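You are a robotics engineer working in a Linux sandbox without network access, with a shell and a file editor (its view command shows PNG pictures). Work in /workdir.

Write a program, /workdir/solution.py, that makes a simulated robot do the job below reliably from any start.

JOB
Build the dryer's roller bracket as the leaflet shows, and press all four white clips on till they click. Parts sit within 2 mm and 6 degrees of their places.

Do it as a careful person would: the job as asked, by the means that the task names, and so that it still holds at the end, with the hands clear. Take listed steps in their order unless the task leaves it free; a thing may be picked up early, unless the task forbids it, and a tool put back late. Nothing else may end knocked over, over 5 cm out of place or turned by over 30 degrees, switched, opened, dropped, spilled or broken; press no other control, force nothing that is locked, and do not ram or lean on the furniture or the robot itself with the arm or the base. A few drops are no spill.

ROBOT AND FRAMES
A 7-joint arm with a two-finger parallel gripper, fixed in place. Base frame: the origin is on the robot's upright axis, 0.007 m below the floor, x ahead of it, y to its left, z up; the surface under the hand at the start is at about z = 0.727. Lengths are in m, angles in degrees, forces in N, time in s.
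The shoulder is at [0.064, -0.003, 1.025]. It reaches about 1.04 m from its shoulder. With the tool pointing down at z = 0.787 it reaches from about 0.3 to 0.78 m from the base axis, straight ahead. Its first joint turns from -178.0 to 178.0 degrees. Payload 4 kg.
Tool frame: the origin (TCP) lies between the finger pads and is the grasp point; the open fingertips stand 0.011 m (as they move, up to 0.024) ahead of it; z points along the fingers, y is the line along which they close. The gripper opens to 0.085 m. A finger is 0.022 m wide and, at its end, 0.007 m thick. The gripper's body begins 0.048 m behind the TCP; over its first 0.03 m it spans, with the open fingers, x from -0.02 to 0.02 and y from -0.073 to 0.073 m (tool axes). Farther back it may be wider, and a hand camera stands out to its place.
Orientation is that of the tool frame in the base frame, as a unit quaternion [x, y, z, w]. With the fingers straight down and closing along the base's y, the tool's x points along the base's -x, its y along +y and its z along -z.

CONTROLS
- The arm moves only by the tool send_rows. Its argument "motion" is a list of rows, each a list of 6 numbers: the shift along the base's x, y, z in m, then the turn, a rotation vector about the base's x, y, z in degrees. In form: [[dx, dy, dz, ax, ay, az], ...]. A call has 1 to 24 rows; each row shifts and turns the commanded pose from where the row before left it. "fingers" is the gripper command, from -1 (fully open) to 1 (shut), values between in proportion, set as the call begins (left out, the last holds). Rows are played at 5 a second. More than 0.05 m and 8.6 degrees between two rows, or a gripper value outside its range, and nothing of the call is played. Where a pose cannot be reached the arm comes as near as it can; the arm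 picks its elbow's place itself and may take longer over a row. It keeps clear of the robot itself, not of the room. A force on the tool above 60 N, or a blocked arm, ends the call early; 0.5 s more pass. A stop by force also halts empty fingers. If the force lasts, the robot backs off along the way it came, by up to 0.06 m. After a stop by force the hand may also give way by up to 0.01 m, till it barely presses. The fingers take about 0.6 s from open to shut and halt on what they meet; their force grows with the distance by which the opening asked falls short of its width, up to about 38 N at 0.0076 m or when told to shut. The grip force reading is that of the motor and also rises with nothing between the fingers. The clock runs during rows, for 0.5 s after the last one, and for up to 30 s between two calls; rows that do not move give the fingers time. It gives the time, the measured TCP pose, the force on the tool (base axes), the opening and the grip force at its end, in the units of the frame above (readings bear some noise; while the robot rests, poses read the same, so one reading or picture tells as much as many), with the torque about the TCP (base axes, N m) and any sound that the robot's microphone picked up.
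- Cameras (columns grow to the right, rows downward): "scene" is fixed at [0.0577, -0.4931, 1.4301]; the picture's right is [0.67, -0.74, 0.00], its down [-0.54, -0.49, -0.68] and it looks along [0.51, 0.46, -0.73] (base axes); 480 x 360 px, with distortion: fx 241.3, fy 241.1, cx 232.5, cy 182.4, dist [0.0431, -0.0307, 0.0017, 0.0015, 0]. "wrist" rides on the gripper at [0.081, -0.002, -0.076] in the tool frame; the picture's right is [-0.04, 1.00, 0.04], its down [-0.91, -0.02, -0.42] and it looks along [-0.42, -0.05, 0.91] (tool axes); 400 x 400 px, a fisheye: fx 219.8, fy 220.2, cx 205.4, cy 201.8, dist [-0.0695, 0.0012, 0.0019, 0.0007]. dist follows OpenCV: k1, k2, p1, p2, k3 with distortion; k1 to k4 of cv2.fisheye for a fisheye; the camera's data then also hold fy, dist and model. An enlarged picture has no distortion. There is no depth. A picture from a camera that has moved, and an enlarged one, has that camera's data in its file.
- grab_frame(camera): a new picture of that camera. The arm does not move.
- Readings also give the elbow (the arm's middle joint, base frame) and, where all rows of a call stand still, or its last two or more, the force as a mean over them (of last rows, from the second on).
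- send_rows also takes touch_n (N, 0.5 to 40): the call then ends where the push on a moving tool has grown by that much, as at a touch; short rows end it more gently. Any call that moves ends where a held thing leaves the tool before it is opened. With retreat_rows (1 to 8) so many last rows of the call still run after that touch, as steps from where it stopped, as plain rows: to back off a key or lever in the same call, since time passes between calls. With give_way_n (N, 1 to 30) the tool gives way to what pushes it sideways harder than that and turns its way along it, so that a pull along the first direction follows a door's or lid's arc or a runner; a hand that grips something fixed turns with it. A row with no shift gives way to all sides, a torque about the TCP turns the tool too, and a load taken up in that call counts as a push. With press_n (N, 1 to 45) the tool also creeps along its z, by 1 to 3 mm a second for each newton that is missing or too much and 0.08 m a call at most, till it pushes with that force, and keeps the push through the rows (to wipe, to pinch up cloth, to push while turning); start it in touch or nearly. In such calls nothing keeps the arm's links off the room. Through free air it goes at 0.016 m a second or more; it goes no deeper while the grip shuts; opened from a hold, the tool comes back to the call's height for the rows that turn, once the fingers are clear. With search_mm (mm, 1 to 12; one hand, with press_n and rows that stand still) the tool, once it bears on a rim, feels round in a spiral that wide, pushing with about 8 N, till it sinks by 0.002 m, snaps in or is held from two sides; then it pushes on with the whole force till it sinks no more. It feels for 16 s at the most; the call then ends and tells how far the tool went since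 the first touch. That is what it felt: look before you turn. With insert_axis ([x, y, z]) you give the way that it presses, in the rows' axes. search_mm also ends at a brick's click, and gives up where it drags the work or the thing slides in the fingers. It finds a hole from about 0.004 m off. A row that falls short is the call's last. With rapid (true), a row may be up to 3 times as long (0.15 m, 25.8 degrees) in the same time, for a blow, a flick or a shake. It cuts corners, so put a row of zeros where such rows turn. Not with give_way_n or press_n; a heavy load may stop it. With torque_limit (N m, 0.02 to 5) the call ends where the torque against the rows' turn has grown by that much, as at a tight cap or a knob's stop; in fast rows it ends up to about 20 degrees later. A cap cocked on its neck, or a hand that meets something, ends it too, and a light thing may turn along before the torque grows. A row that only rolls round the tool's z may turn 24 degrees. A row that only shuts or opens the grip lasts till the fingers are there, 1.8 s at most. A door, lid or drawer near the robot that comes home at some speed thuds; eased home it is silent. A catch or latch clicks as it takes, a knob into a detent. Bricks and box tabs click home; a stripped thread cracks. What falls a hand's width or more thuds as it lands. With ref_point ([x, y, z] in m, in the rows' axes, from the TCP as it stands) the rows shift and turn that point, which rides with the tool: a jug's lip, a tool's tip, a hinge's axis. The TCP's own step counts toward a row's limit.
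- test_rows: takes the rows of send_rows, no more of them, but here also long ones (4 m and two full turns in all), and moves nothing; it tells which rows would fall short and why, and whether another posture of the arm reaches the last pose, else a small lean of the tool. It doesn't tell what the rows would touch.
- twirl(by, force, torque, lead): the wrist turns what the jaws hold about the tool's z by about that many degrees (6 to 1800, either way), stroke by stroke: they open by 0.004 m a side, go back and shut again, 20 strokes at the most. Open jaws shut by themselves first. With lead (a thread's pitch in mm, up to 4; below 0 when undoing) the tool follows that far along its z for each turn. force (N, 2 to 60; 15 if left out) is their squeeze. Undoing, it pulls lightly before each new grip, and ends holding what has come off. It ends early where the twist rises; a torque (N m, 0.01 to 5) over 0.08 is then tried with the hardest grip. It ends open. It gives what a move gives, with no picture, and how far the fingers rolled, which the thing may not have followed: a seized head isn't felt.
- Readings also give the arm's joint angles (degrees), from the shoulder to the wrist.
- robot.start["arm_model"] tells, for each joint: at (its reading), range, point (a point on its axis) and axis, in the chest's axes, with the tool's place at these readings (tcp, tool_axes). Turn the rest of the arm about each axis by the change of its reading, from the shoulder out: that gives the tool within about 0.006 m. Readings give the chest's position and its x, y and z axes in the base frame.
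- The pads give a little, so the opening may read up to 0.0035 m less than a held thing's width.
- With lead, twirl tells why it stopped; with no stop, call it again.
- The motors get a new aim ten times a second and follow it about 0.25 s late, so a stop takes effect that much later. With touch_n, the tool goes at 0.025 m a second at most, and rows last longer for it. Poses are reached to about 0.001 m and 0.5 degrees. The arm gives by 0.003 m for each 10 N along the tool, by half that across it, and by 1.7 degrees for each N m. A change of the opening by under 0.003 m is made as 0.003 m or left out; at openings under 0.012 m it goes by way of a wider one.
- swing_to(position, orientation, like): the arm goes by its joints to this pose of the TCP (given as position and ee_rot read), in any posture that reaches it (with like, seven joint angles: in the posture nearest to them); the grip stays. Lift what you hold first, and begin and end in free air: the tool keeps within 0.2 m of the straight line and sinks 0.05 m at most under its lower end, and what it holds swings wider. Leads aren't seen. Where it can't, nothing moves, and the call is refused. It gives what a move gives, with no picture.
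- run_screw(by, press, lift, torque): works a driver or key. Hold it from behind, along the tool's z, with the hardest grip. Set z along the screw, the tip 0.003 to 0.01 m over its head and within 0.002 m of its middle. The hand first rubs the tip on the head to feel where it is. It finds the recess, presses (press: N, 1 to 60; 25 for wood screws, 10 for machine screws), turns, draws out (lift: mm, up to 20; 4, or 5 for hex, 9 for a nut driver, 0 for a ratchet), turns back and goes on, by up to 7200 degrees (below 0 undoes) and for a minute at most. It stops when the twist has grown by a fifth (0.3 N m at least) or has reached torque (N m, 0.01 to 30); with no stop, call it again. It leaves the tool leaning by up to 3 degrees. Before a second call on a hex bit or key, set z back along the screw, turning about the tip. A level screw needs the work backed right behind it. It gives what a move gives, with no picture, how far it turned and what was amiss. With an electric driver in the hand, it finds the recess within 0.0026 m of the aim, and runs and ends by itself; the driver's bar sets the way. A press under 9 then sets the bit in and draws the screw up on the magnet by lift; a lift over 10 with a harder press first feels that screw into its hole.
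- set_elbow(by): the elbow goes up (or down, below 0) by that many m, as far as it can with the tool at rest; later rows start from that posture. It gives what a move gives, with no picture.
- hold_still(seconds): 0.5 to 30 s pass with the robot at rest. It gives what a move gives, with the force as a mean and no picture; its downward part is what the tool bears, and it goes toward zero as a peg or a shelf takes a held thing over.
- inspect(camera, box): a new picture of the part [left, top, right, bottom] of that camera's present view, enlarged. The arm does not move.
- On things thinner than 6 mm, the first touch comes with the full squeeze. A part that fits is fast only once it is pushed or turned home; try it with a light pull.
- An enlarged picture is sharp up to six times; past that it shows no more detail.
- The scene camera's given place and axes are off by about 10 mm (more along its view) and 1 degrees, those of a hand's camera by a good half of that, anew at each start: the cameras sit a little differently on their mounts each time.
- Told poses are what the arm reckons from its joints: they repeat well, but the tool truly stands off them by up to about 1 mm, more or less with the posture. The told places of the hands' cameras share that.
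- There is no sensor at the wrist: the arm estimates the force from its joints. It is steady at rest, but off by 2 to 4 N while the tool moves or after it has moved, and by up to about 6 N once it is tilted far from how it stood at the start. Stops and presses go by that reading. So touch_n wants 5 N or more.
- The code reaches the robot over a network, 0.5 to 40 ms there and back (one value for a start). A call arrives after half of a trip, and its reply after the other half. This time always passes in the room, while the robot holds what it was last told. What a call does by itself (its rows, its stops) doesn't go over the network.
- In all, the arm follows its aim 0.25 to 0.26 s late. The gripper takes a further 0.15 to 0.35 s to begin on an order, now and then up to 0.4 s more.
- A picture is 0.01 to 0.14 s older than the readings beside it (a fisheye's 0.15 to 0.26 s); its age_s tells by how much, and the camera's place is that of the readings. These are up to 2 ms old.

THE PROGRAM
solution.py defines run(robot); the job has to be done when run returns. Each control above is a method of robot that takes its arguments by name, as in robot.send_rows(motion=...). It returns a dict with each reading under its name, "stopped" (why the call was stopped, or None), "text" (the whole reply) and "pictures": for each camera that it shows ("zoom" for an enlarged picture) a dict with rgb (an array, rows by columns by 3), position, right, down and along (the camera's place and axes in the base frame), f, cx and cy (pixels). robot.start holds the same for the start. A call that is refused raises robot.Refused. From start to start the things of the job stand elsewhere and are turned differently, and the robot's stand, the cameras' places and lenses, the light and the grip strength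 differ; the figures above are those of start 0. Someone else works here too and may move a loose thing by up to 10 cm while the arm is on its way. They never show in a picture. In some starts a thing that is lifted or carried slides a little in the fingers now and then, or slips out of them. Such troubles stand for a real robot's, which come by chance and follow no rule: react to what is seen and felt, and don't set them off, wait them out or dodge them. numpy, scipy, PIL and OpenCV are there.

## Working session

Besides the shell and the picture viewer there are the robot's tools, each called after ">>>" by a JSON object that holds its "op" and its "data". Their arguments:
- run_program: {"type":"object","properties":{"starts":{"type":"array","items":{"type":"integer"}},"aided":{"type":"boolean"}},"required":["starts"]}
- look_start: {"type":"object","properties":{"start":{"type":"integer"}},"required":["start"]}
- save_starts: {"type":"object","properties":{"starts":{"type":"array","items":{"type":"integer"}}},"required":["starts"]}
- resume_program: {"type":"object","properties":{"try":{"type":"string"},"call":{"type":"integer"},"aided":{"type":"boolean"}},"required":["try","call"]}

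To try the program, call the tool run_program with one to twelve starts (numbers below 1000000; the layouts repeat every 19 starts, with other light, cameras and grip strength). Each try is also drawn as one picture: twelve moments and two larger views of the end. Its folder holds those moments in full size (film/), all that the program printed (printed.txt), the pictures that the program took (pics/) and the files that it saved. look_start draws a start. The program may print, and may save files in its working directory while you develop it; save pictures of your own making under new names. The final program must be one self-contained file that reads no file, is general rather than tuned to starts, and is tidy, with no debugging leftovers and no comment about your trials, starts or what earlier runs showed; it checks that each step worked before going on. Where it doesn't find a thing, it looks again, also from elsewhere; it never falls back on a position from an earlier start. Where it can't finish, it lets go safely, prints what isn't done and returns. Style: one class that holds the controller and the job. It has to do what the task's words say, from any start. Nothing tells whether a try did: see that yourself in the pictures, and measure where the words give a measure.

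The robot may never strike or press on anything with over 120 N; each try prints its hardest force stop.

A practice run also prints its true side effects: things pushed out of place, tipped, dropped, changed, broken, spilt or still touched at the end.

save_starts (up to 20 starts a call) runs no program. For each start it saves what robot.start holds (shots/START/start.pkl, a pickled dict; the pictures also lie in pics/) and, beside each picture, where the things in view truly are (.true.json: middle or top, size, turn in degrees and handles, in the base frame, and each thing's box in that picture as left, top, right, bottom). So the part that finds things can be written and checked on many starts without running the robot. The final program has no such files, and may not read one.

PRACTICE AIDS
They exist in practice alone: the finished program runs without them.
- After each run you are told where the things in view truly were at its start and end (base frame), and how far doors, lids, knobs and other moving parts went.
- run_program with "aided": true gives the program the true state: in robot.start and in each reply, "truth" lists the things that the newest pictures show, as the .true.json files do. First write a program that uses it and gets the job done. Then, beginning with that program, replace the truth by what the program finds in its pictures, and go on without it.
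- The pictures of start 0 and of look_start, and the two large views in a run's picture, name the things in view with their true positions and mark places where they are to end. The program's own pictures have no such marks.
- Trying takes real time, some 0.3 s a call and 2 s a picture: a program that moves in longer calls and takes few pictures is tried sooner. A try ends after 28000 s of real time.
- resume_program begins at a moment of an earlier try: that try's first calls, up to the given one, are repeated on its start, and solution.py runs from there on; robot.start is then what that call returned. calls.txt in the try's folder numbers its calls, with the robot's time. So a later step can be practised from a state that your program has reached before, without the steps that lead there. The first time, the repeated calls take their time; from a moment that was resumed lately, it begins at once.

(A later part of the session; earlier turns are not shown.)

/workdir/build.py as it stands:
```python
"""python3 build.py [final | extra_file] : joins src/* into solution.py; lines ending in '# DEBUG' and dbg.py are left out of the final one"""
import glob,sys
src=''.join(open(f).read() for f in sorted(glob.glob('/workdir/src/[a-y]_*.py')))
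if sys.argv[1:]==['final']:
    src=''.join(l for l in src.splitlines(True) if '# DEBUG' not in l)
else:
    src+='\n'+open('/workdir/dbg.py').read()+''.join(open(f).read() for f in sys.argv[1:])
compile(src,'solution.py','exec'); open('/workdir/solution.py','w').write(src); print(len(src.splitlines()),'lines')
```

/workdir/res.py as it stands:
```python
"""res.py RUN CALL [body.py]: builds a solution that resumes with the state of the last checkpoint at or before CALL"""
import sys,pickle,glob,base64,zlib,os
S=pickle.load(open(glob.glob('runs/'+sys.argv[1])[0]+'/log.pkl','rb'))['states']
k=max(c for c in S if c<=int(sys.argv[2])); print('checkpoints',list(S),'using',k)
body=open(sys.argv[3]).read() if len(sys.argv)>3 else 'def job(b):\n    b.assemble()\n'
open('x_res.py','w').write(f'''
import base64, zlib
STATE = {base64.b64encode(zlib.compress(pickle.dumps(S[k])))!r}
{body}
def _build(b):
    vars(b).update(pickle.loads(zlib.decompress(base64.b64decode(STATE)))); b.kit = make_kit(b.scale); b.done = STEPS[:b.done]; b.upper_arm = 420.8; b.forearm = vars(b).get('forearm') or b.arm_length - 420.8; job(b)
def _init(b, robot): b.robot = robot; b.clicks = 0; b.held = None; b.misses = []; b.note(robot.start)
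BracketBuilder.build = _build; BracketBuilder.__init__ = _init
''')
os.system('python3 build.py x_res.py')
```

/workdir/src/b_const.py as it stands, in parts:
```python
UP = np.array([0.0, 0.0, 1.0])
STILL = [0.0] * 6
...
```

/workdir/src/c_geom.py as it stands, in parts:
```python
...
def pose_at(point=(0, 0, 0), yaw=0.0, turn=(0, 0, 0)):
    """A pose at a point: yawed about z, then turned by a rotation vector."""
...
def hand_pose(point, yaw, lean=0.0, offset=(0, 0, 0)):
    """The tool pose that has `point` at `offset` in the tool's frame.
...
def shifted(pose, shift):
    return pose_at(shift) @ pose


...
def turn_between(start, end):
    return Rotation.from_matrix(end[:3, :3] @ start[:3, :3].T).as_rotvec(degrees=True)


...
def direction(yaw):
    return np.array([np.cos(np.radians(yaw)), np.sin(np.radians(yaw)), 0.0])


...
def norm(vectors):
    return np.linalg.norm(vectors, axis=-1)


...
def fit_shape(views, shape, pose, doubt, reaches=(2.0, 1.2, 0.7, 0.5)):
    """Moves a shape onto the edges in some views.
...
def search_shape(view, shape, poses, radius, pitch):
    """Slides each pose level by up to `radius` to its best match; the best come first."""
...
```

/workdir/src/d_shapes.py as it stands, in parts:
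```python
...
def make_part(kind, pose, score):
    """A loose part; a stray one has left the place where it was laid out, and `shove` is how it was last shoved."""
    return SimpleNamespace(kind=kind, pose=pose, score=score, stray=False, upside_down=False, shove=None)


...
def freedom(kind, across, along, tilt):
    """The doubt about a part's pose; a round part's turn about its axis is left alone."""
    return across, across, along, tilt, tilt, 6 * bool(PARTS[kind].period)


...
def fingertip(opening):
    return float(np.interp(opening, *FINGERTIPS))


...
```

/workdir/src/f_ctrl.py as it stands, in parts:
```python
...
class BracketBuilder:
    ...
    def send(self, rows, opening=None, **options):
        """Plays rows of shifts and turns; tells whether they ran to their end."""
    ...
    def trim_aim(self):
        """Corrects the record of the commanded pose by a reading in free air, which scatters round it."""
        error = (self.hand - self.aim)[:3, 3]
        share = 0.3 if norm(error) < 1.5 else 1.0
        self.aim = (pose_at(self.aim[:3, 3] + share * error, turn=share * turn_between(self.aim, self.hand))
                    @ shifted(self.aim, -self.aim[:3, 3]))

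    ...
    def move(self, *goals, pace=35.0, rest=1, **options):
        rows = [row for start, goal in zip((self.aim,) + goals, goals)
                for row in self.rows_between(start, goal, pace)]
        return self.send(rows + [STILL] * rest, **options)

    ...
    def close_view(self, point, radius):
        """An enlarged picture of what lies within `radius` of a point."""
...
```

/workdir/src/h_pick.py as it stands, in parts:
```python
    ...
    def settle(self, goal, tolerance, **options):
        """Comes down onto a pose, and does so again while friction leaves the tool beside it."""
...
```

```bash
cd /workdir && cat src/i_place.py
```

```text
    # ------------------------------------------------------------ mounting

    def measure_posts(self, step, hand):
        """Moves the bracket's pose onto the posts that a part goes on; tells whether they were seen."""
        feet = []
        for post in posts_of(step):
            if not self.measure_post(post, hand):
                return False
            feet.append(self.seat(post, 0))
        if len(feet) == 2:
            pin, pivot = feet
            self.bracket = pose_at(pivot[:3, 3], heading((pin - pivot)[:3, 3])) @ np.linalg.inv(pivot) @ self.bracket
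        return True

    def feel_in(self, start, depth):
        """Sinks by `depth` while circling, so that a bore slips over its post; tells whether it did."""
        for radius, sunk in ((1.0, 0.0), (2.0, 0.8)):
            path = [radius * (0.2 + 0.8 * share) * direction(1260 * share) - depth * max(share, sunk) * UP
                    for share in np.linspace(0, 1, 21)]
            if not self.move(*(shifted(start, shift) for shift in path + [-depth * UP]), rest=2):
                break
            self.trace("feel", radius, (self.hand - self.aim)[:3, 3], self.reading["ft_force"])  # DEBUG
            if (self.hand - start)[2, 3] + depth < 1.4:
                return True
        return False

    def lower(self, step, turn):
        """Lowers the held part from above its post to its seat; tells whether it slipped over the post."""
        def hand_at(height):
            return self.seat(step.post, height) @ turn @ self.held.grip

        end = step.height + max(0.3, 0.4 - finger_corners(self.held.grip, self.opening)[:, 2].min())
        begin = max(entry_of(step), end) + 1
        self.move(hand_at(top_of(step) + 5), pace=12)
        if not (self.settle(hand_at(begin), 0.5, touch_n=8) and self.feel_in(hand_at(begin), min(begin - end, 4.5))):
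            return False
        for _ in range(3):
            way = np.r_[(self.hand - self.aim)[:2, 3], (hand_at(end) - self.aim)[2, 3]]
            arrived = self.move(shifted(self.aim, way), pace=5, rest=2, touch_n=10)
            self.trace("lowered", arrived, (self.hand - hand_at(end))[:3, 3], self.reading["ft_force"])  # DEBUG
            if arrived or (self.hand - hand_at(end))[2, 3] < 3 or not self.holding():
                break
        return (self.hand - hand_at(max(end + 2.8, begin - 6)))[2, 3] < 0

    def put_on(self, step):
        """Brings the held part onto its post; tells whether it got there."""
        for _ in range(4):
            if not self.holding() or self.seat_strain(step, self.held.grip) >= REGRIP_COST:
                break
            turn = self.best_turn(step, self.held.grip)
            if not self.measure_posts(step, self.seat(step.post, step.height) @ turn @ self.held.grip):
                self.find_bracket(self.views_of(NEAR_SURVEY))
                continue
            self.travel(self.seat(step.post, top_of(step) + 14) @ turn @ self.held.grip)
            if not (self.holding() and self.measure_grip()):
                break
            if self.seat_strain(step, self.held.grip) < REGRIP_COST and self.lower(step, turn):
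                return True
            self.withdraw()
        return False

    def seated(self, step, least_score, most_turn):
        """The pose of the step's part if two views show it in its place, else None."""
        size, seat = PARTS[step.kind], self.seat(step.post, step.height)
        for post in posts_of(step):
            point = self.seat(post, step.height + min(size.height, 10))[:3, 3]
            views = self.post_views(point, self.aim, min(size.radius, 29) + 8)
            for view in views:
                view.screens.append((self.kit[post], self.bracket))
            turns = [seat @ pose_at(yaw=yaw) for yaw in (range(-60, 60, 6) if step.kind == "clip" else [0])]
            fit = self.locate(views, step.kind, search_shape(views[0], self.kit[step.kind], turns, 2, 0.3)[0].pose)
            self.mark(step.kind, fit, "seated", seat, 2)  # DEBUG
            self.trace("turned", turn_between(seat, fit.pose))  # DEBUG
            rise, turn = (fit.pose - seat)[2, 3], turn_between(seat, fit.pose)
            placed = apart(fit.pose, seat) < 3 and -2.8 < rise < (4.2 if step.kind == "clip" else 1.8)
            if fit.score < least_score or not placed or abs(turn[2]) > most_turn or tilt_of(fit.pose) > 9:
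                return None
        return fit.pose

    def hanging(self, step):
        """The step's part if it is on its post in any way, else None."""
        seat = self.seat(step.post, step.height)
        part = make_part(step.kind, seat, 0.0)
        top = self.seat(step.post, top_of(step))[2, 3]
        seen = self.examine(part, self.bearing(seat[:3, 3]), np.arange(seat[2, 3], top + 3, 4))
        self.mark(step.kind, part if seen else None, "HUNG", seat)  # DEBUG
        return part if seen and self.promise(part) > (FOUND if tilt_of(part.pose) < 50 else SURE) else None

    def finish_step(self, step, felt_on, clicks):
        """Checks a part that was let go at its post, and presses it home if it is a clip.

        Returns whether that completes the step and, if not, the part if it has to come off again.
        A part that was felt to go on counts as seated unless it is seen to lie otherwise.
        """
        pose = self.seated(step, FAINT if felt_on else CLEAR, MOST_TWIST if step.kind == "clip" else MOST_TURN)
        if pose is None:
            stuck = self.hanging(step)
            if stuck or not felt_on:
                return False, stuck
            pose = self.seat(step.post, step.height)
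        stuck = self.snap_clip(step, pose, clicks) if step.kind == "clip" else None
        return stuck is None, stuck

    def mount_part(self, step):
        """Gets a part onto its seat, and fetches it back from wherever else it ends up."""
        stuck, clicks = None, self.clicks
        self.misses, self.unseen = [], []
        for _ in range(MOST_ATTEMPTS):
            self.trace("=====", tuple(step))  # DEBUG
            part, stuck = stuck or self.choose(step.kind), None
            taken, felt_on = self.take(part, step), False
            if taken:
                on_post = self.put_on(step)
                if not on_post and self.holding():
                    self.set_down()
                part.pose = self.held.hand @ np.linalg.inv(self.held.grip)
                felt_on = on_post and self.holding() and (part.pose - self.seat(step.post, step.height))[2, 3] < 4.5
                self.trace("felt", felt_on, (part.pose - self.seat(step.post, step.height))[2, 3])  # DEBUG
                self.let_go()
            else:
                self.misses.append(part)
            if apart(part.pose, self.seat(step.post, step.height)) < 30:
                complete, stuck = self.finish_step(step, felt_on, clicks)
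                if complete:
                    return
            if taken and not stuck:
                self.look_for(step.kind, part.pose[:3, 3], step.kind == "clip" and tilt_of(part.pose) > 100)
        raise RuntimeError(f"the {step.kind} would not go on")

    def clip_twist(self, step, pose):
        """How far a picture between the fingertips shows a clip turned on its seat; 0 if it does not show."""
        view = self.close_view(self.middle("clip", pose), 25)
        view.screens.append((self.kit[step.post], self.bracket))
        fit = max((fit_shape([view], self.kit["clip"], pose @ pose_at(yaw=yaw), freedom("clip", 1.5, 0.3, 0))
                   for yaw in (0, -7, 7)), key=score_of)
        self.mark("clip", fit, "twist", self.seat(step.post, step.height))  # DEBUG
        return turn_between(self.bracket, fit.pose)[2] * (fit.score > CLEAR)

    def bear_down(self, step, pose, start):
        """Pushes on a clip ever harder till it clicks or the fingers stray; returns the hardest push.

        A clip is fast once it has clicked, so the fingertips turn it back as soon as it twists.
        """
        clicks, hardest, turns = self.clicks, 0.0, 0
        for _ in range(20):
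            force = np.array(self.reading["ft_force"])
            hardest = max(hardest, force[2])
            astray = self.reading["stopped"] or np.any(np.abs(local(start, self.hand[:3, 3])) > PRESS_LEEWAY)
            if self.clicks > clicks or hardest > CLIP_FORCE or astray or turns > 4:
                break
            twist = self.clip_twist(step, pose) if (self.hand - self.aim)[2, 3] > 3 else 0.0
            if abs(twist) > 2:
                back = pose_at(pose[:3, 3], -twist) @ pose_at(-pose[:3, 3])
                start, turns = back @ start, turns + 1
                self.move(back @ self.aim, rest=2)
            else:
                self.send([np.r_[force[:2] / 6 * (force[2] > 5), -3, 0, 0, 0], STILL, STILL])
            self.trace("press", local(start, self.hand[:3, 3]), self.reading["ft_force"], self.reading.get("heard"))  # DEBUG
        self.move(start, pace=6)
        return hardest

    def press_clip(self, step, pose):
        """Presses on a clip, a fingertip on each side of the post and of one knob; returns the hardest push."""
        hub = carry(pose, PARTS["clip"].height * self.scale * UP)
        start = min((hand_pose(hub + 2 * UP, yaw, lean, (-FINGER_HALF_WIDTH * bool(lean), 0, fingertip(11)))
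                     for yaw in heading(pose[:3, 1]) + np.arange(0, 360, 60) for lean in (0, 8, 14, 20, 26)),
                    key=self.strain)
        self.trace("pressing", 180 - tilt_of(start), wrap(heading(start[:3, 0]) - heading(pose[:3, 1])), self.slack(start))  # DEBUG
        self.travel(shifted(start, 10 * UP), opening=11)
        self.settle(start, 0.5)
        hardest = self.bear_down(step, pose, start)
        self.send([STILL] * 2, opening=20)
        self.withdraw()
        return hardest

    def snap_clip(self, step, pose, clicks):
        """Presses a seated clip till the count of clicks has grown; returns the clip if it has to come off again."""
        clip, refusals = make_part("clip", pose, FOUND), 0
        for _ in range(6):
            if self.clicks == clicks and pose is not None and refusals < 2:
                refusals += self.press_clip(step, pose) > 0.9 * CLIP_FORCE
                pose = self.seated(step, FAINT, MOST_TURN if self.clicks > clicks else MOST_TWIST)
        if self.clicks == clicks:
            clip.upside_down = refusals == 2  # a clip clicks only with its right face up
            return clip
        if pose is None:
            print(f"The clip on the {step.post} has clicked, but was not seen square on its seat.")
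        return None

    def assemble(self):
        for step in STEPS[len(self.done):]:
            self.mount_part(step)
            self.done.append(step)
            self.checkpoint()  # DEBUG

    def build(self):
        washers = sorted(self.find_mat(), key=lambda point: abs(norm((point - self.shoulder)[:2]) - EASY_REACH))
        if not any(self.calibrate(washer) for washer in washers):
            raise RuntimeError("the camera could not be calibrated")
        if (self.mat.pose[:3, 3] - self.shoulder) @ self.mat.pose[:3, 1] < 0:
            self.mat.pose = self.mat.pose @ pose_at(yaw=180)
        self.survey(NEAR_SURVEY)
        self.checkpoint()  # DEBUG
        self.assemble()

    def finish(self):
        """Puts down what the hand still holds, and takes the hand well clear."""
        self.withdraw()
        if self.holding():
            self.set_down()
            self.let_go()
        self.stand_clear()


def run(robot):
    builder = BracketBuilder(robot)
    for stage in (builder.build, builder.finish):
        try:
            stage()
        except (RuntimeError, ValueError, robot.Refused) as trouble:
            print(f"Stopped: {trouble}.")
    for kind, post, _ in STEPS[len(builder.done):]:
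        print(f"Not done: the {kind} at the {post}.")
```

```bash
cd /workdir && grep -n "def freedom" -A8 src/*.py && grep -n "def hand_pose" -A10 src/c_geom.py src/d_shapes.py && grep -n "def make_part" -A5 src/*.py && cat > body.py <<'E'
def attempt(b, part, yaw, lean, back, gap, depth, mode):
    w = 27 * b.scale
    for k in range(2):
        point = np.r_[part.pose[:2, 3], LEVEL] + (-depth + (11 - abs(back)) * direction(lean)[1]) * UP
        goal = hand_pose(point, yaw, lean, (-back, 0, fingertip(w)))
        if k: break
        b.move(shifted(goal, 22 * UP), opening=w + 2 * gap, rest=4); b.trim_aim()
        view = b.close_view(part.pose[:3, 3], 30)
        m = search_shape(view, b.kit['washer'], [part.pose], 14, 0.4)[0]
        fit = fit_shape([view], b.kit['washer'], pose_at(np.r_[m.pose[:2, 3], LEVEL]), freedom('washer', 5, 0.01, 0))
        part.pose = pose_at(np.r_[fit.pose[:2, 3], LEVEL])
        if fit.score < 0.4: raise RuntimeError('lost')
    b.settle(goal, 0.8)
    z0 = b.hand[2, 3]
    if mode == 'fast': b.send([STILL] * 4, opening=w - 10)
    if mode == 'near': b.send([STILL] * 4, opening=w - 3)
    if mode == 'staged':
        b.send([STILL] * 3, opening=w + 1.5); b.send([STILL] * 3, opening=w - 2)
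    if mode == 'press':
        b.send([STILL] * 4, press_n=12); b.send([STILL] * 4, opening=w - 10, press_n=12); b.aim = b.hand
    o1 = b.opening
    if mode in ('near', 'staged'): b.send([STILL] * 3, opening=w - 10)
    o2, z1, F = b.opening, b.hand[2, 3], b.reading['ft_force']
    b.move(shifted(goal, 14 * UP), pace=5, rest=3)
    ok = b.opening > w - 3
    b.trace('NIP', (lean, back, gap, depth, mode), 'OK' if ok else 'FAIL', o1 - w, o2 - w, b.opening - w, z0 - goal[2, 3], z1 - goal[2, 3], F)
    b.trim_aim()
    if ok:
        d = np.r_[HOME - part.pose[:2, 3], 0]
        b.move(shifted(goal, d + 14 * UP), shifted(goal, d + (depth + 0.5) * UP), pace=8); part.pose = shifted(part.pose, d)
    b.send([STILL] * 3, opening=w + 16)
    b.move(shifted(b.aim, 14 * UP))
LEVEL = 732.0; HOME = np.array([548.0, -333.0])
def job(b):
    b.aim = b.hand; b.unseen = []
    part = make_part('washer', pose_at((538.8, -352.6, LEVEL)), 1.0)
    yaw = min(range(360), key=lambda y: norm(turn_between(b.hand, hand_pose((0, 0, 0), y, 30))))
    b.trace('yaw', yaw, b.level)
    for rep in range(5):
        for v in [(30, 10, 8, 0.8, 'fast'), (30, 10, 8, 0.8, 'near'), (30, 10, 8, 0.8, 'staged'), (30, 10, 8, 2.5, 'staged'), (30, 10, 8, 4, 'fast'),
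                  (35, 11, 8, 1.5, 'fast'), (30, 10, 3, 0.8, 'fast'), (15, 10, 8, 1.5, 'staged'), (0, 0, 8, 1.5, 'staged')]:
            attempt(b, part, yaw, *v)
E
python3 res.py 048_start256 242 body.py | tail -1
```

```text
src/d_shapes.py:93:def freedom(kind, across, along, tilt):
src/d_shapes.py-94-    """The doubt about a part's pose; a round part's turn about its axis is left alone."""
src/d_shapes.py-95-    return across, across, along, tilt, tilt, 6 * bool(PARTS[kind].period)
src/d_shapes.py-96-
src/d_shapes.py-97-
src/d_shapes.py-98-@cache
src/d_shapes.py-99-def stances(kind, scale, tipped):
src/d_shapes.py-100-    """The ways in which a part may lie on the plane z = 0."""
src/d_shapes.py-101-    size = PARTS[kind]
src/c_geom.py:14:def hand_pose(point, yaw, lean=0.0, offset=(0, 0, 0)):
src/c_geom.py-15-    """The tool pose that has `point` at `offset` in the tool's frame.
src/c_geom.py-16-
src/c_geom.py-17-    The camera is on the side that `yaw` points to; the fingers lean toward that side.
src/c_geom.py-18-    """
src/c_geom.py-19-    return (pose_at(point, yaw) @ pose_at(turn=(180, 0, 0)) @ pose_at(turn=(0, lean, 0))
src/c_geom.py-20-            @ pose_at(-np.asarray(offset, float)))
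src/c_geom.py-21-
src/c_geom.py-22-
src/c_geom.py-23-def shifted(pose, shift):
src/c_geom.py-24-    return pose_at(shift) @ pose
src/d_shapes.py:71:def make_part(kind, pose, score):
src/d_shapes.py-72-    """A loose part; a stray one has left the place where it was laid out, and `shove` is how it was last shoved."""
src/d_shapes.py-73-    return SimpleNamespace(kind=kind, pose=pose, score=score, stray=False, upside_down=False, shove=None)
src/d_shapes.py-74-
src/d_shapes.py-75-
src/d_shapes.py-76-def on_edge(part):
checkpoints [48, 74, 99, 124, 171, 409, 434, 459, 484, 512, 537, 562, 587, 643, 690, 740, 788] using 171
```

>>> {"op": "resume_program", "data": {"try": "048_start256", "call": 242}}

```text
start 256: the program ran to its end; ended at 1008 s after 407 calls; force stops 1, the hardest at 60 N; side effects: none; picture: runs/049_start256/film.png
truly, at the start (base frame, m): dryer roller bracket middle [0.472, -0.516, 0.764], turned -123.0 degrees; bronze bushing middle [0.519, -0.152, 0.726], turned -141.0 degrees; red fiber washer middle [0.528, -0.275, 0.742], turned 32.0 degrees; black drum roller middle [0.582, -0.086, 0.731], turned 151.0 degrees; red fiber washer middle [0.572, -0.234, 0.742], turned -115.0 degrees; bronze bushing middle [0.248, -0.362, 0.726], turned 131.0 degrees; red fiber washer middle [0.244, -0.545, 0.742], turned -168.0 degrees; black drum roller middle [0.185, -0.668, 0.742], turned -69.0 degrees; red fiber washer middle [0.199, -0.586, 0.742], turned -133.0 degrees; bronze bushing middle [0.699, -0.136, 0.726], turned 29.0 degrees; idler arm middle [0.403, -0.425, 0.756], turned -137.0 degrees; red fiber washer middle [0.481, -0.32, 0.742], turned 62.0 degrees; yellow idler pulley middle [0.3, -0.478, 0.741], turned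 -169.0 degrees; white retaining clip middle [0.613, -0.282, 0.742], turned -144.0 degrees; white retaining clip middle [0.247, -0.628, 0.742], turned -118.0 degrees; white retaining clip middle [0.615, -0.188, 0.742], turned -128.0 degrees
truly, at the end (base frame, m): dryer roller bracket middle [0.478, -0.52, 0.764], turned -125.0 degrees; bronze bushing middle [0.412, -0.612, 0.757], turned 165.0 degrees; red fiber washer middle [0.557, -0.31, 0.733], turned -95.0 degrees; black drum roller middle [0.582, -0.086, 0.731], turned 151.0 degrees; red fiber washer middle [0.572, -0.234, 0.742], turned -115.0 degrees; bronze bushing middle [0.543, -0.427, 0.757], turned 141.0 degrees; red fiber washer middle [0.244, -0.545, 0.742], turned -168.0 degrees; black drum roller middle [0.185, -0.668, 0.742], turned -69.0 degrees; red fiber washer middle [0.2, -0.586, 0.742], turned -133.0 degrees; idler arm middle [0.467, -0.515, 0.779], turned -125.0 degrees; red fiber washer middle [0.481, -0.32, 0.742], turned 62.0 degrees; yellow idler pulley middle [0.3, -0.478, 0.741], turned -169.0 degrees; white retaining clip middle [0.614, -0.282, 0.742], turned -144.0 degrees; white retaining clip middle [0.247, -0.628, 0.742], turned -118.0 degrees; white retaining clip middle [0.615, -0.188, 0.742], turned -128.0 degrees; white retaining clip middle [0.152, -0.626, 0.742], turned -148.0 degrees
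built 1005
```

```bash
cd /workdir && cut -d']' -f2- runs/049_start256/log.txt | sort -s -k2,6 ; grep -n -i "stop" runs/049_start256/moves.txt | head; sed -n 1,12p runs/049_start256/moves.txt | cut -c1-200; grep -n -i "stop" runs/048_start256/moves.txt | cut -c1-330 | head
```

```text
 NIP (0, 0, 8, 1.5, 'staged') FAIL -1.36 -10.66 -10.26 0.07 3.87 [0.4, 1.5, 3.2]
 NIP (0, 0, 8, 1.5, 'staged') FAIL -2.76 -9.66 -9.96 -0.13 3.97 [2.3, -0.7, 1.0]
 NIP (0, 0, 8, 1.5, 'staged') FAIL -2.06 -9.96 -9.96 0.27 4.07 [2.6, -0.2, 3.9]
 NIP (0, 0, 8, 1.5, 'staged') OK -0.36 -0.36 -0.36 0.27 1.57 [2.3, -0.5, 3.9]
 NIP (0, 0, 8, 1.5, 'staged') FAIL -2.06 -9.96 -9.96 0.07 4.07 [2.2, 1.6, 2.5]
 NIP (15, 10, 8, 1.5, 'staged') OK -0.76 -0.76 -0.76 -0.06 1.54 [1.1, -0.4, 4.8]
 NIP (15, 10, 8, 1.5, 'staged') OK -1.06 -1.06 -1.06 0.04 1.54 [0.6, -1.4, 5.0]
 NIP (15, 10, 8, 1.5, 'staged') OK -1.06 -1.06 -1.06 0.34 1.44 [1.8, 0.6, 5.8]
 NIP (15, 10, 8, 1.5, 'staged') FAIL -1.36 -10.26 -10.26 0.04 3.94 [1.3, 0.3, 6.2]
 NIP (15, 10, 8, 1.5, 'staged') FAIL -0.36 -11.66 -11.66 -0.16 2.14 [1.9, 1.0, 3.0]
 NIP (30, 10, 3, 0.8, 'fast') OK -0.76 -0.76 -0.76 0.35 0.95 [2.3, -2.8, 3.1]
 NIP (30, 10, 3, 0.8, 'fast') OK -1.06 -1.06 -1.06 0.45 0.85 [1.3, -0.3, 3.6]
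 NIP (30, 10, 3, 0.8, 'fast') OK -1.06 -1.06 -1.06 0.45 0.75 [1.7, 0.0, 3.4]
 NIP (30, 10, 3, 0.8, 'fast') FAIL -1.06 -1.06 -10.26 0.35 0.75 [2.3, 0.3, 2.1]
 NIP (30, 10, 3, 0.8, 'fast') FAIL -9.96 -9.96 -9.96 0.55 3.15 [1.0, -2.1, 5.6]
 NIP (30, 10, 8, 0.8, 'fast') FAIL -10.26 -10.26 -10.26 0.25 3.25 [0.3, -2.0, 5.4]
 NIP (30, 10, 8, 0.8, 'fast') OK -1.06 -1.06 -1.06 -0.35 0.55 [1.7, -1.2, 3.7]
 NIP (30, 10, 8, 0.8, 'fast') OK -1.06 -1.06 -1.06 0.15 0.65 [1.9, -0.8, 4.1]
 NIP (30, 10, 8, 0.8, 'fast') OK -1.06 -1.06 -1.06 -0.05 0.75 [0.9, -1.7, 3.6]
 NIP (30, 10, 8, 0.8, 'fast') FAIL -9.96 -9.96 -9.66 -0.15 3.15 [1.7, -2.1, 4.9]
 NIP (30, 10, 8, 0.8, 'near') FAIL -3.06 -10.26 -10.26 0.25 3.15 [0.2, -1.4, 6.6]
 NIP (30, 10, 8, 0.8, 'near') OK -1.06 -1.06 -1.06 -0.35 0.95 [0.4, -0.8, 3.1]
 NIP (30, 10, 8, 0.8, 'near') OK -1.06 -1.06 -1.06 -0.35 0.85 [2.9, -1.8, 3.3]
 NIP (30, 10, 8, 0.8, 'near') OK -1.06 -1.06 -1.06 -0.25 0.85 [1.0, -0.5, 4.6]
 NIP (30, 10, 8, 0.8, 'near') FAIL -6.36 -9.36 -9.36 -0.05 3.05 [0.6, -1.7, 6.5]
 NIP (30, 10, 8, 0.8, 'staged') FAIL -0.76 -11.66 -11.26 -0.45 3.55 [1.3, -2.6, 1.0]
 NIP (30, 10, 8, 0.8, 'staged') OK -0.76 -0.76 -0.76 -0.15 0.85 [1.0, -1.9, 5.2]
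 NIP (30, 10, 8, 0.8, 'staged') OK -1.06 -1.06 -1.06 -0.45 0.75 [2.8, 0.5, 3.8]
 NIP (30, 10, 8, 0.8, 'staged') OK -1.06 -1.06 -1.06 0.05 0.85 [1.2, 0.7, 4.1]
 NIP (30, 10, 8, 0.8, 'staged') FAIL -2.06 -9.36 -9.36 0.15 3.55 [2.3, -0.4, 2.1]
 NIP (30, 10, 8, 2.5, 'staged') FAIL -2.06 -9.96 -10.26 1.35 3.95 [1.5, -1.4, 5.2]
 NIP (30, 10, 8, 2.5, 'staged') OK -1.06 -1.06 -1.06 1.25 2.35 [0.9, 0.1, 8.6]
 NIP (30, 10, 8, 2.5, 'staged') OK -1.06 -1.06 -1.06 1.25 2.65 [-0.4, -1.2, 8.5]
 NIP (30, 10, 8, 2.5, 'staged') OK -1.06 -1.06 -1.06 0.95 2.35 [1.1, -0.5, 5.5]
 NIP (30, 10, 8, 2.5, 'staged') FAIL -2.76 -12.26 -9.96 1.35 4.45 [-0.3, -1.7, 9.7]
 NIP (30, 10, 8, 4, 'fast') FAIL -9.96 -9.96 -10.26 2.65 6.15 [-1.5, -3.7, 11.4]
 NIP (30, 10, 8, 4, 'fast') OK -1.06 -1.06 -1.06 2.45 4.05 [3.3, -0.6, 8.8]
 NIP (30, 10, 8, 4, 'fast') OK -1.06 -1.06 -1.06 2.75 3.95 [-1.1, -0.9, 8.6]
 NIP (30, 10, 8, 4, 'fast') OK -1.06 -1.06 -1.06 2.65 3.95 [0.1, -1.0, 7.8]
 NIP (30, 10, 8, 4, 'fast') FAIL -9.96 -9.96 -10.26 2.65 6.15 [0.1, -3.0, 9.9]
 NIP (35, 11, 8, 1.5, 'fast') FAIL -10.26 -10.26 -9.96 0.26 1.96 [-0.5, -0.3, 5.1]
 NIP (35, 11, 8, 1.5, 'fast') OK -1.06 -1.06 -1.06 0.36 1.46 [2.6, -0.9, 5.0]
 NIP (35, 11, 8, 1.5, 'fast') OK -1.06 -1.06 -1.06 0.26 1.66 [0.8, -1.3, 4.9]
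 NIP (35, 11, 8, 1.5, 'fast') OK -1.06 -1.06 -1.06 0.36 1.66 [1.6, -0.1, 4.4]
 NIP (35, 11, 8, 1.5, 'fast') FAIL -10.26 -10.26 -9.96 0.36 3.76 [1.3, -2.1, 5.8]
 yaw 60 732.2
9:11 attempt<job<_build 4 [0. 0. 0.] {'fingers': 0.47863712380408996} [ 538.1 -356.2  760.2] F [1.0, -1.3, 2.4] op 22.1 0.1 [-64  68 -30  61  -1  64 109] ['stops so far: 1, the hardest at 60 N', 'stopped in row 1: the force on the tool passed its limit at 60 N (the readings are from after the stop); the commanded pose is now the measured one']
10:12 attempt<job<_build 3 [0. 0. 0.] {'fingers': 0.6433430061570311} [ 538.6 -355.1  760.4] F [0.2, -1.4, 6.6] op 14.9 0.1 [-64  68 -30  61  -1  64 109] ['stops so far: 1, the hardest at 60 N']
11:13 attempt<job<_build 6 [-0.09  1.31 11.05]  [ 538.  -354.4  769.9] F [2.7, 0.7, -0.1] op 14.9 0.1 [-64  67 -31  62  -1  65 108] ['stops so far: 1, the hardest at 60 N']
12:14 attempt<job<_build 3 [0. 0. 0.] {'fingers': 0.03157830027467812} [ 538.  -354.4  769.9] F [3.2, 0.5, 0.9] op 40.9 0.1 [-63  67 -30  61  -1  65 108] ['stops so far: 1, the hardest at 60 N']
13:15 attempt<job<_build 2 [ 0.  0. 14.]  [ 538.1 -354.3  784. ] F [0.5, -1.3, 1.1] op 40.9 0.0 [-63  66 -31  61  -1  66 108] ['stops so far: 1, the hardest at 60 N']
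14:16 attempt<job<_build 5 [ 0.   -0.15 -5.6 ] {'fingers': 0.03157830027467812} [ 538.3 -354.5  778.3] F [1.7, -0.4, 1.0] op 40.9 0.0 [-63  66 -30  61  -1  66 108] ['stops so far: 1, the hardest at 60 N']
15:18 settle<attempt<job 4 [  5.08   1.6  -21.72]  [ 543.4 -352.3  756.9] F [0.9, -0.4, 2.2] op 40.9 0.3 [-63  68 -30  61   0  64 108] ['stops so far: 1, the hardest at 60 N']
16:19 settle<attempt<job 4 [-0.07 -0.26  0.1 ]  [ 543.1 -353.4  756.8] F [1.6, -0.6, 2.0] op 40.9 0.0 [-63  68 -30  60   0  64 108] ['stops so far: 1, the hardest at 60 N']
17:20 attempt<job<_build 3 [0. 0. 0.] {'fingers': 0.37275477086291353} [ 542.8 -354.   757.9] F [1.4, -1.0, 4.3] op 26.7 0.0 [-63  68 -30  60  -1  65 109] ['stops so far: 1, the hardest at 60 N']
18:21 attempt<job<_build 3 [0. 0. 0.] {'fingers': 0.45510771203938405} [ 543.1 -353.8  758.2] F [2.7, -2.5, 3.7] op 24.4 4.0 [-63  68 -30  60  -1  65 108] ['stops so far: 1, the hardest at 60 N']
1 attempt<job<_build 6 [  3.2    1.73 -67.35] {'fingers': 0.03157830027467812} [ 537.2 -354.9  778.6] F [0.7, -0.2, 0.9] op 40.9 0.1 [-64  66 -31  61  -1  66 108] 
3 settle<attempt<job 4 [  0.2   -0.54 -21.81]  [ 537.1 -356.   757.5] F [2.5, -0.7, 1.6] op 40.9 0.0 [-64  68 -30  61   0  64 109] 
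4 attempt<job<_build 4 [0. 0. 0.] {'fingers': 0.6433430061570311} [ 537.  -358.1  760.5] F [0.3, -2.0, 5.4] op 14.9 0.2 [-64  68 -30  61   0  64 109] 
5 attempt<job<_build 6 [ 0.  0. 14.]  [ 536.6 -355.8  771.3] F [1.9, -0.5, -0.1] op 14.9 0.0 [-64  67 -31  61  -1  65 108] 
6 attempt<job<_build 3 [0. 0. 0.] {'fingers': 0.03157830027467812} [ 536.6 -355.8  771.3] F [1.8, -0.5, -0.1] op 40.9 0.1 [-64  67 -31  61  -1  65 108] 
7 attempt<job<_build 2 [ 0.  0. 14.]  [ 537.6 -355.8  785.3] F [1.9, 0.0, 1.4] op 40.9 0.1 [-64  66 -31  61  -1  67 108] 
8 attempt<job<_build 5 [ 0.24  0.01 -6.02] {'fingers': 0.03157830027467812} [ 537.4 -356.4  779.1] F [1.5, 0.4, 0.9] op 40.9 0.0 [-64  66 -31  61  -1  66 108] 
10 settle<attempt<job 4 [  0.61   1.07 -21.96]  [ 538.3 -355.2  757.5] F [1.0, -0.8, 0.4] op 40.9 0.2 [-63  68 -30  61   0  64 109] 
11 attempt<job<_build 4 [0. 0. 0.] {'fingers': 0.47863712380408996} [ 538.1 -356.2  760.2] F [1.0, -1.3, 2.4] op 22.1 0.1 [-64  68 -30  61  -1  64 109] ['stops so far: 1, the hardest at 60 N', 'stoppe
12 attempt<job<_build 3 [0. 0. 0.] {'fingers': 0.6433430061570311} [ 538.6 -355.1  760.4] F [0.2, -1.4, 6.6] op 14.9 0.1 [-64  68 -30  61  -1  64 109] ['stops so far: 1, the hardest at 60 N']
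13 attempt<job<_build 6 [-0.09  1.31 11.05]  [ 538.  -354.4  769.9] F [2.7, 0.7, -0.1] op 14.9 0.1 [-64  67 -31  62  -1  65 108] ['stops so far: 1, the hardest at 60 N']
14 attempt<job<_build 3 [0. 0. 0.] {'fingers': 0.03157830027467812} [ 538.  -354.4  769.9] F [3.2, 0.5, 0.9] op 40.9 0.1 [-63  67 -30  61  -1  65 108] ['stops so far: 1, the hardest at 60 N']
89:133 withdraw<close_on<take 5 [ 0.   0.  61.7]  [ 392.8 -435.   832.6] F [1.8, 0.6, -0.2] op 0.0 32.1 [-48  44   8  82  -6  54  11] ['stopped in row 4: the held thing left the tool; the commanded pose is now the measured one']
124:185 travel<put_on<mount_part 9 [-10.69 -77.77 -13.21]  [ 533.7 -420.6  838.8] F [2.5, -0.3, 0.3] op 10.9 0.1 [-37  55  11  58  -9  68  -1] ['stopped in row 4: the held thing left the tool; the commanded pose is now the measured one']
245:340 travel<post_views<measure_po 9 [-116.02  -25.63    0.12]  [ 470.5 -418.9  847. ] F [1.4, -2.0, 0.8] op 14.9 0.1 [ -9  44  49 107 -66  22  36] ['stopped in row 6: the held thing left the tool; the commanded pose is now the measured one']
```

```bash
cd /workdir && python3 - <<'E'
import json,glob
print(open(glob.glob('shots/0/pics/*wrist*.true.json')[0]).read()[:500] if glob.glob('shots/0/pics/*wrist*.true.json') else glob.glob('shots/0/*'))
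print(open(glob.glob('shots/0/pics/*scene*.true.json')[0]).read()[:600])
E
```

```text
{"time_s": 0.0, "things": [{"name": "dryer roller bracket", "centre": [0.695, 0.145, 0.773], "size": [0.322, 0.107, 0.068], "yaw": -92.0, "tilt": 0, "foot_top_z": [0.739, 0.807], "box": [76, 280, 198, 330]}, {"name": "bronze bushing", "centre": [0.458, 0.371, 0.733], "size": [0.021, 0.021, 0.012], "yaw": -18.0, "tilt": 0, "foot_top_z": [0.727, 0.739], "box": [219, 218, 230, 230]}, {"name": "red fiber washer", "centre": [0.535, 0.36, 0.75], "size": [0.026, 0.026, 0.002], "yaw": 86.0, "tilt": 0, "
{"time_s": 0.0, "things": [{"name": "dryer roller bracket", "centre": [0.695, 0.145, 0.773], "size": [0.322, 0.107, 0.068], "yaw": -92.0, "tilt": 0, "foot_top_z": [0.739, 0.807], "box": [189, 126, 254, 170]}, {"name": "bronze bushing", "centre": [0.458, 0.371, 0.733], "size": [0.021, 0.021, 0.012], "yaw": -18.0, "tilt": 0, "foot_top_z": [0.727, 0.739]}, {"name": "red fiber washer", "centre": [0.535, 0.36, 0.75], "size": [0.026, 0.026, 0.002], "yaw": 86.0, "tilt": 0, "foot_top_z": [0.749, 0.751]}, {"name": "black drum roller", "centre": [0.457, 0.5, 0.738], "size": [0.057, 0.057, 0.021], "yaw":
```

```bash
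cd /workdir && python3 - <<'E'
s=open('body.py').read()
s=s.replace("""    b.settle(goal, 0.8)
""","""    t = min((t for t in TRUTH[0] if 'washer' in t['name']), key=lambda t: norm(np.array(t['centre'][:2]) * 1000 - part.pose[:2, 3]), default=dict(yaw=np.nan))
    b.settle(goal, 0.8)
""").replace("b.trace('NIP', (lean, back, gap, depth, mode), 'OK' if ok else 'FAIL',","b.trace('NIP', (lean, back, gap, depth, mode), (yaw - t['yaw']) % 360, 'OK' if ok else 'FAIL', part.pose[:2, 3],")
s=s[:s.index("    for rep in range(5)")]+"""    for v in [(30, 10, 8, 0.8, 'fast'), (15, 10, 8, 1.5, 'fast'), (30, 7.5, 8, 0.8, 'fast'), (15, 7, 8, 1.5, 'fast')]:
        for d in (0, 13, -9, 22, -17, 5, -25, 17, -4, 9, -13, 26, -21, 2, 19, -7):
            attempt(b, part, yaw + d, *v)
"""
open('body.py','w').write(s)
E
python3 res.py 048_start256 242 body.py | tail -1
```

```text
checkpoints [48, 74, 99, 124, 171, 409, 434, 459, 484, 512, 537, 562, 587, 643, 690, 740, 788] using 171
```

>>> {"op": "resume_program", "data": {"try": "048_start256", "call": 242, "aided": true}}

```text
start 256: the program ran to its end; ended at 880 s after 297 calls; force stops 1, the hardest at 60 N; side effects: none; picture: runs/050_start256/film.png
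truly, at the start (base frame, m): dryer roller bracket middle [0.472, -0.516, 0.764], turned -123.0 degrees; bronze bushing middle [0.519, -0.152, 0.726], turned -141.0 degrees; red fiber washer middle [0.528, -0.275, 0.742], turned 32.0 degrees; black drum roller middle [0.582, -0.086, 0.731], turned 151.0 degrees; red fiber washer middle [0.572, -0.234, 0.742], turned -115.0 degrees; bronze bushing middle [0.248, -0.362, 0.726], turned 131.0 degrees; red fiber washer middle [0.244, -0.545, 0.742], turned -168.0 degrees; black drum roller middle [0.185, -0.668, 0.742], turned -69.0 degrees; red fiber washer middle [0.199, -0.586, 0.742], turned -133.0 degrees; bronze bushing middle [0.699, -0.136, 0.726], turned 29.0 degrees; idler arm middle [0.403, -0.425, 0.756], turned -137.0 degrees; red fiber washer middle [0.481, -0.32, 0.742], turned 62.0 degrees; yellow idler pulley middle [0.3, -0.478, 0.741], turned -169.0 degrees; white retaining clip middle [0.613, -0.282, 0.742], turned -144.0 degrees; white retaining clip middle [0.247, -0.628, 0.742], turned -118.0 degrees; white retaining clip middle [0.615, -0.188, 0.742], turned -128.0 degrees
truly, at the end (base frame, m): dryer roller bracket middle [0.477, -0.52, 0.764], turned -125.0 degrees; bronze bushing middle [0.412, -0.612, 0.757], turned 165.0 degrees; red fiber washer middle [0.578, -0.284, 0.733], turned 134.0 degrees; black drum roller middle [0.582, -0.086, 0.731], turned 151.0 degrees; red fiber washer middle [0.572, -0.234, 0.742], turned -115.0 degrees; bronze bushing middle [0.543, -0.427, 0.757], turned 141.0 degrees; red fiber washer middle [0.244, -0.545, 0.742], turned -168.0 degrees; black drum roller middle [0.185, -0.668, 0.742], turned -69.0 degrees; red fiber washer middle [0.2, -0.586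, 0.742], turned -133.0 degrees; idler arm middle [0.467, -0.515, 0.779], turned -125.0 degrees; red fiber washer middle [0.481, -0.32, 0.742], turned 62.0 degrees; yellow idler pulley middle [0.3, -0.478, 0.741], turned -169.0 degrees; white retaining clip middle [0.614, -0.282, 0.742], turned -144.0 degrees; white retaining clip middle [0.247, -0.628, 0.742], turned -118.0 degrees; white retaining clip middle [0.615, -0.188, 0.742], turned -128.0 degrees; white retaining clip middle [0.152, -0.626, 0.742], turned -148.0 degrees
4 RuntimeError('lost')
```

```bash
cd /workdir && grep NIP runs/050_start256/log.txt | cut -d']' -f2- | cut -c1-130; grep -n -i "stopped" runs/050_start256/moves.txt | cut -c1-250
```

```text
 NIP (30, 10, 8, 0.8, 'fast') 148.0 FAIL [ 539.   -353.04] -10.26 -10.26 -10.26 -0.15 3.25 [0.9, -2.5, 6.6]
 NIP (30, 10, 8, 0.8, 'fast') 163.0 OK [ 541.22 -351.53] -0.76 -0.76 -0.76 0.05 0.85 [0.0, -0.8, 3.6]
 NIP (30, 10, 8, 0.8, 'fast') 141.0 OK [ 548.25 -331.13] -0.76 -0.76 -0.76 0.35 0.75 [1.9, -0.6, 1.5]
 NIP (30, 10, 8, 0.8, 'fast') 171.0 OK [ 548.43 -333.65] -0.76 -0.76 -0.76 -0.25 1.25 [1.1, -0.8, 6.0]
 NIP (30, 10, 8, 0.8, 'fast') 131.0 OK [ 547.64 -333.04] -0.76 -0.76 -0.76 -0.35 0.95 [1.8, -0.2, 4.1]
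 NIP (30, 10, 8, 0.8, 'fast') 153.0 FAIL [ 547.87 -332.2 ] -10.26 -10.26 -9.96 -0.35 3.15 [0.9, -3.9, 6.3]
 NIP (30, 10, 8, 0.8, 'fast') 129.0 OK [ 547.52 -330.28] -0.76 -0.76 -0.76 0.05 0.85 [1.2, -1.1, 2.8]
 NIP (30, 10, 8, 0.8, 'fast') 171.0 OK [ 548.24 -332.92] -0.76 -0.76 -0.76 0.35 0.95 [0.5, -0.5, 4.0]
 NIP (30, 10, 8, 0.8, 'fast') 151.0 FAIL [ 548.78 -332.25] -9.66 -9.66 -9.96 0.05 3.25 [0.6, -2.1, 5.9]
 NIP (30, 10, 8, 0.8, 'fast') 163.0 OK [ 552.58 -329.7 ] -0.76 -0.76 -0.76 0.65 0.85 [1.1, 1.2, 2.4]
 NIP (30, 10, 8, 0.8, 'fast') 141.0 OK [ 548.26 -333.17] -0.76 -0.76 -0.76 0.25 0.95 [0.2, -0.5, 2.8]
 NIP (30, 10, 8, 0.8, 'fast') 180.0 FAIL [ 548.48 -332.99] -9.96 -9.96 -9.96 -0.15 2.95 [0.2, -2.5, 6.1]
 NIP (30, 10, 8, 0.8, 'fast') 135.0 OK [ 549.82 -331.52] -1.06 -1.06 -1.06 -0.05 1.05 [2.0, 0.1, 3.9]
 NIP (30, 10, 8, 0.8, 'fast') 158.0 OK [ 548.26 -333.66] -0.76 -0.76 -0.76 -0.25 0.95 [0.5, 0.7, 3.9]
 NIP (30, 10, 8, 0.8, 'fast') 175.0 FAIL [ 551.71 -331.88] -12.26 -12.26 -9.66 -0.35 3.25 [0.1, -2.4, 4.1]
 NIP (30, 10, 8, 0.8, 'fast') 155.0 FAIL [ 549.03 -329.21] -10.26 -10.26 -10.26 0.35 3.15 [0.6, -1.7, 4.5]
 NIP (15, 10, 8, 1.5, 'fast') 158.0 OK [ 551.51 -328.2 ] -0.36 -0.36 -0.36 -0.06 1.44 [0.9, 0.9, 4.0]
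 NIP (15, 10, 8, 1.5, 'fast') 173.0 FAIL [ 548.29 -333.77] -10.26 -10.26 -9.96 0.04 3.74 [1.3, 0.5, 5.8]
 NIP (15, 10, 8, 1.5, 'fast') 148.0 FAIL [ 548.33 -332.74] -10.26 -10.26 -9.96 0.14 2.44 [-0.3, -0.1, 4.6]
 NIP (15, 10, 8, 1.5, 'fast') 177.0 FAIL [ 554.95 -337.6 ] -9.96 -9.96 -9.96 0.04 3.34 [3.3, -0.1, 5.3]
 NIP (15, 10, 8, 1.5, 'fast') 131.0 OK [ 562.46 -338.15] -0.76 -0.76 -0.76 0.04 1.44 [-0.6, -0.1, 4.5]
 NIP (15, 10, 8, 1.5, 'fast') 155.0 FAIL [ 547.76 -332.93] -10.26 -10.26 -10.26 0.24 3.84 [0.7, -1.7, 6.7]
 NIP (15, 10, 8, 1.5, 'fast') 126.0 OK [ 546.12 -332.03] -0.36 -0.36 -0.36 -0.16 1.54 [0.8, 0.5, 3.7]
 NIP (15, 10, 8, 1.5, 'fast') 170.0 OK [ 547.55 -332.84] -0.76 -0.76 -0.76 0.24 1.44 [0.2, 0.6, 4.5]
 NIP (15, 10, 8, 1.5, 'fast') 148.0 FAIL [ 548.18 -333.22] -9.96 -9.96 -10.26 0.04 3.74 [0.8, -1.7, 7.4]
 NIP (15, 10, 8, 1.5, 'fast') 156.0 FAIL [ 551.53 -334.42] -10.26 -10.26 -10.26 0.14 3.44 [0.7, -0.5, 5.3]
 NIP (15, 10, 8, 1.5, 'fast') 140.0 OK [ 547.36 -333.24] -0.76 -0.76 -0.76 0.54 1.54 [-0.1, 0.0, 2.8]
 NIP (15, 10, 8, 1.5, 'fast') 178.0 FAIL [ 548.23 -332.58] -10.26 -10.26 -9.96 -0.06 3.94 [1.4, -0.1, 6.7]
 NIP (15, 10, 8, 1.5, 'fast') 132.0 OK [ 550.23 -332.36] -0.76 -0.76 -0.76 0.14 1.44 [1.9, -1.6, 4.1]
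 NIP (15, 10, 8, 1.5, 'fast') 156.0 FAIL [ 548.28 -333.45] -10.26 -10.26 -10.26 0.24 3.64 [0.2, -0.3, 5.7]
 NIP (15, 10, 8, 1.5, 'fast') 177.0 FAIL [ 545.05 -330.61] -10.26 -10.26 -10.26 0.04 3.14 [1.4, -0.6, 5.3]
 NIP (15, 10, 8, 1.5, 'fast') 148.0 FAIL [ 550.79 -332.29] -10.26 -10.26 -10.26 0.14 3.84 [2.6, -1.5, 6.0]
 NIP (30, 7.5, 8, 0.8, 'fast') 154.0 FAIL [ 552.82 -332.68] -10.26 -10.26 -10.26 0.05 3.15 [-0.4, -1.0, 6.8]
 NIP (30, 7.5, 8, 0.8, 'fast') 166.0 OK [ 552.7 -332.2] -1.36 -1.36 -1.36 -0.05 0.95 [1.3, -3.4, 4.0]
 NIP (30, 7.5, 8, 0.8, 'fast') 145.0 FAIL [ 548.01 -332.24] -9.66 -9.66 -9.66 0.05 3.35 [-0.8, -1.7, 6.3]
 NIP (30, 7.5, 8, 0.8, 'fast') 178.0 FAIL [ 549.48 -331.24] -9.66 -9.66 -9.66 -0.15 3.25 [1.6, -2.5, 5.1]
 NIP (30, 7.5, 8, 0.8, 'fast') 139.0 FAIL [ 549.84 -330.23] -10.26 -10.26 -9.96 -0.55 3.35 [2.7, -2.1, 1.4]
 NIP (30, 7.5, 8, 0.8, 'fast') 169.0 FAIL [ 547.71 -327.44] -9.96 -9.96 -9.96 -0.45 3.35 [2.6, -0.8, 0.3]
 NIP (30, 7.5, 8, 0.8, 'fast') 149.0 FAIL [ 544.39 -326.06] -9.96 -9.96 -9.96 -0.55 1.05 [0.1, -0.5, 5.1]
99:114 attempt<job<_build 4 [0. 0. 0.] {'fingers': 0.6433430061570311} [ 550.3 -336.4  760.5] F [0.1, -2.4, 4.1] op 12.9 0.6 [-57  73 -34  47   7  80 119] ['stops so far: 1, the hardest at 60 N', 'stopped in row 4: the force on the tool passed its li
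239:276 attempt<job<_build 4 [0. 0. 0.] {'fingers': 0.6433430061570311} [ 545.9 -335.7  760.6] F [2.7, -2.1, 1.4] op 14.9 0.0 [-66  62 -32  77  -3  46  95] ['stops so far: 1, the hardest at 60 N', 'stopped in row 4: the held thing left the tool; the 
245:283 attempt<job<_build 4 [0. 0. 0.] {'fingers': 0.6433430061570311} [ 544.6 -333.8  760.6] F [2.6, -0.8, 0.3] op 15.2 0.0 [-62  68 -34  62   4  66 108] ['stops so far: 1, the hardest at 60 N', 'stopped in row 4: the held thing left the tool; the 
```

```bash
cd /workdir && python3 - <<'E'
s=open('body.py').read()
s=s.replace("    b.settle(goal, 0.8)\n","    WYAW[0] = t['yaw']\n    b.settle(goal, 0.8)\n").replace("LEVEL = 732.0;","WYAW = [-88]; LEVEL = 732.0;").replace("[part.pose], 14, 0.4)","[part.pose], 20, 0.4)").replace("part.pose[:3, 3], 30)","part.pose[:3, 3], 38)")
s=s[:s.index("    for v in [")]+"""    attempt(b, part, yaw + 13, 30, 10, 8, 0.8, 'fast')
    for d in (0, 15, 3, -3, 7, -7, 11, -11):
        for v in [(30, 11, 8, 0.8, 'fast'), (30, 12, 8, 0.8, 'fast'), (22, 11.5, 8, 0.8, 'fast'), (35, 12, 8, 0.8, 'fast'), (35, 13, 8, 0.8, 'fast')]:
            attempt(b, part, yaw + (WYAW[0] + d - yaw + 15) % 30 - 15, *v)
"""
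open('body.py','w').write(s)
E
python3 res.py 048_start256 242 body.py | tail -1
```

```text
checkpoints [48, 74, 99, 124, 171, 409, 434, 459, 484, 512, 537, 562, 587, 643, 690, 740, 788] using 171
```

>>> {"op": "resume_program", "data": {"try": "048_start256", "call": 242, "aided": true}}

```text
start 256: the program ran to its end; ended at 897 s after 323 calls; force stops 0; side effects: none; picture: runs/051_start256/film.png
truly, at the start (base frame, m): dryer roller bracket middle [0.472, -0.516, 0.764], turned -123.0 degrees; bronze bushing middle [0.519, -0.152, 0.726], turned -141.0 degrees; red fiber washer middle [0.528, -0.275, 0.742], turned 32.0 degrees; black drum roller middle [0.582, -0.086, 0.731], turned 151.0 degrees; red fiber washer middle [0.572, -0.234, 0.742], turned -115.0 degrees; bronze bushing middle [0.248, -0.362, 0.726], turned 131.0 degrees; red fiber washer middle [0.244, -0.545, 0.742], turned -168.0 degrees; black drum roller middle [0.185, -0.668, 0.742], turned -69.0 degrees; red fiber washer middle [0.199, -0.586, 0.742], turned -133.0 degrees; bronze bushing middle [0.699, -0.136, 0.726], turned 29.0 degrees; idler arm middle [0.403, -0.425, 0.756], turned -137.0 degrees; red fiber washer middle [0.481, -0.32, 0.742], turned 62.0 degrees; yellow idler pulley middle [0.3, -0.478, 0.741], turned -169.0 degrees; white retaining clip middle [0.613, -0.282, 0.742], turned -144.0 degrees; white retaining clip middle [0.247, -0.628, 0.742], turned -118.0 degrees; white retaining clip middle [0.615, -0.188, 0.742], turned -128.0 degrees
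truly, at the end (base frame, m): dryer roller bracket middle [0.477, -0.52, 0.764], turned -125.0 degrees; bronze bushing middle [0.412, -0.612, 0.757], turned 165.0 degrees; red fiber washer middle [0.548, -0.333, 0.733], turned -99.0 degrees; black drum roller middle [0.582, -0.086, 0.731], turned 151.0 degrees; red fiber washer middle [0.572, -0.234, 0.742], turned -115.0 degrees; bronze bushing middle [0.543, -0.427, 0.757], turned 141.0 degrees; red fiber washer middle [0.244, -0.545, 0.742], turned -168.0 degrees; black drum roller middle [0.185, -0.668, 0.742], turned -69.0 degrees; red fiber washer middle [0.2, -0.586, 0.742], turned -133.0 degrees; idler arm middle [0.467, -0.515, 0.779], turned -125.0 degrees; red fiber washer middle [0.481, -0.32, 0.742], turned 62.0 degrees; yellow idler pulley middle [0.3, -0.478, 0.741], turned -169.0 degrees; white retaining clip middle [0.614, -0.282, 0.742], turned -144.0 degrees; white retaining clip middle [0.247, -0.628, 0.742], turned -118.0 degrees; white retaining clip middle [0.615, -0.188, 0.742], turned -128.0 degrees; white retaining clip middle [0.152, -0.626, 0.742], turned -148.0 degrees
built 894
```

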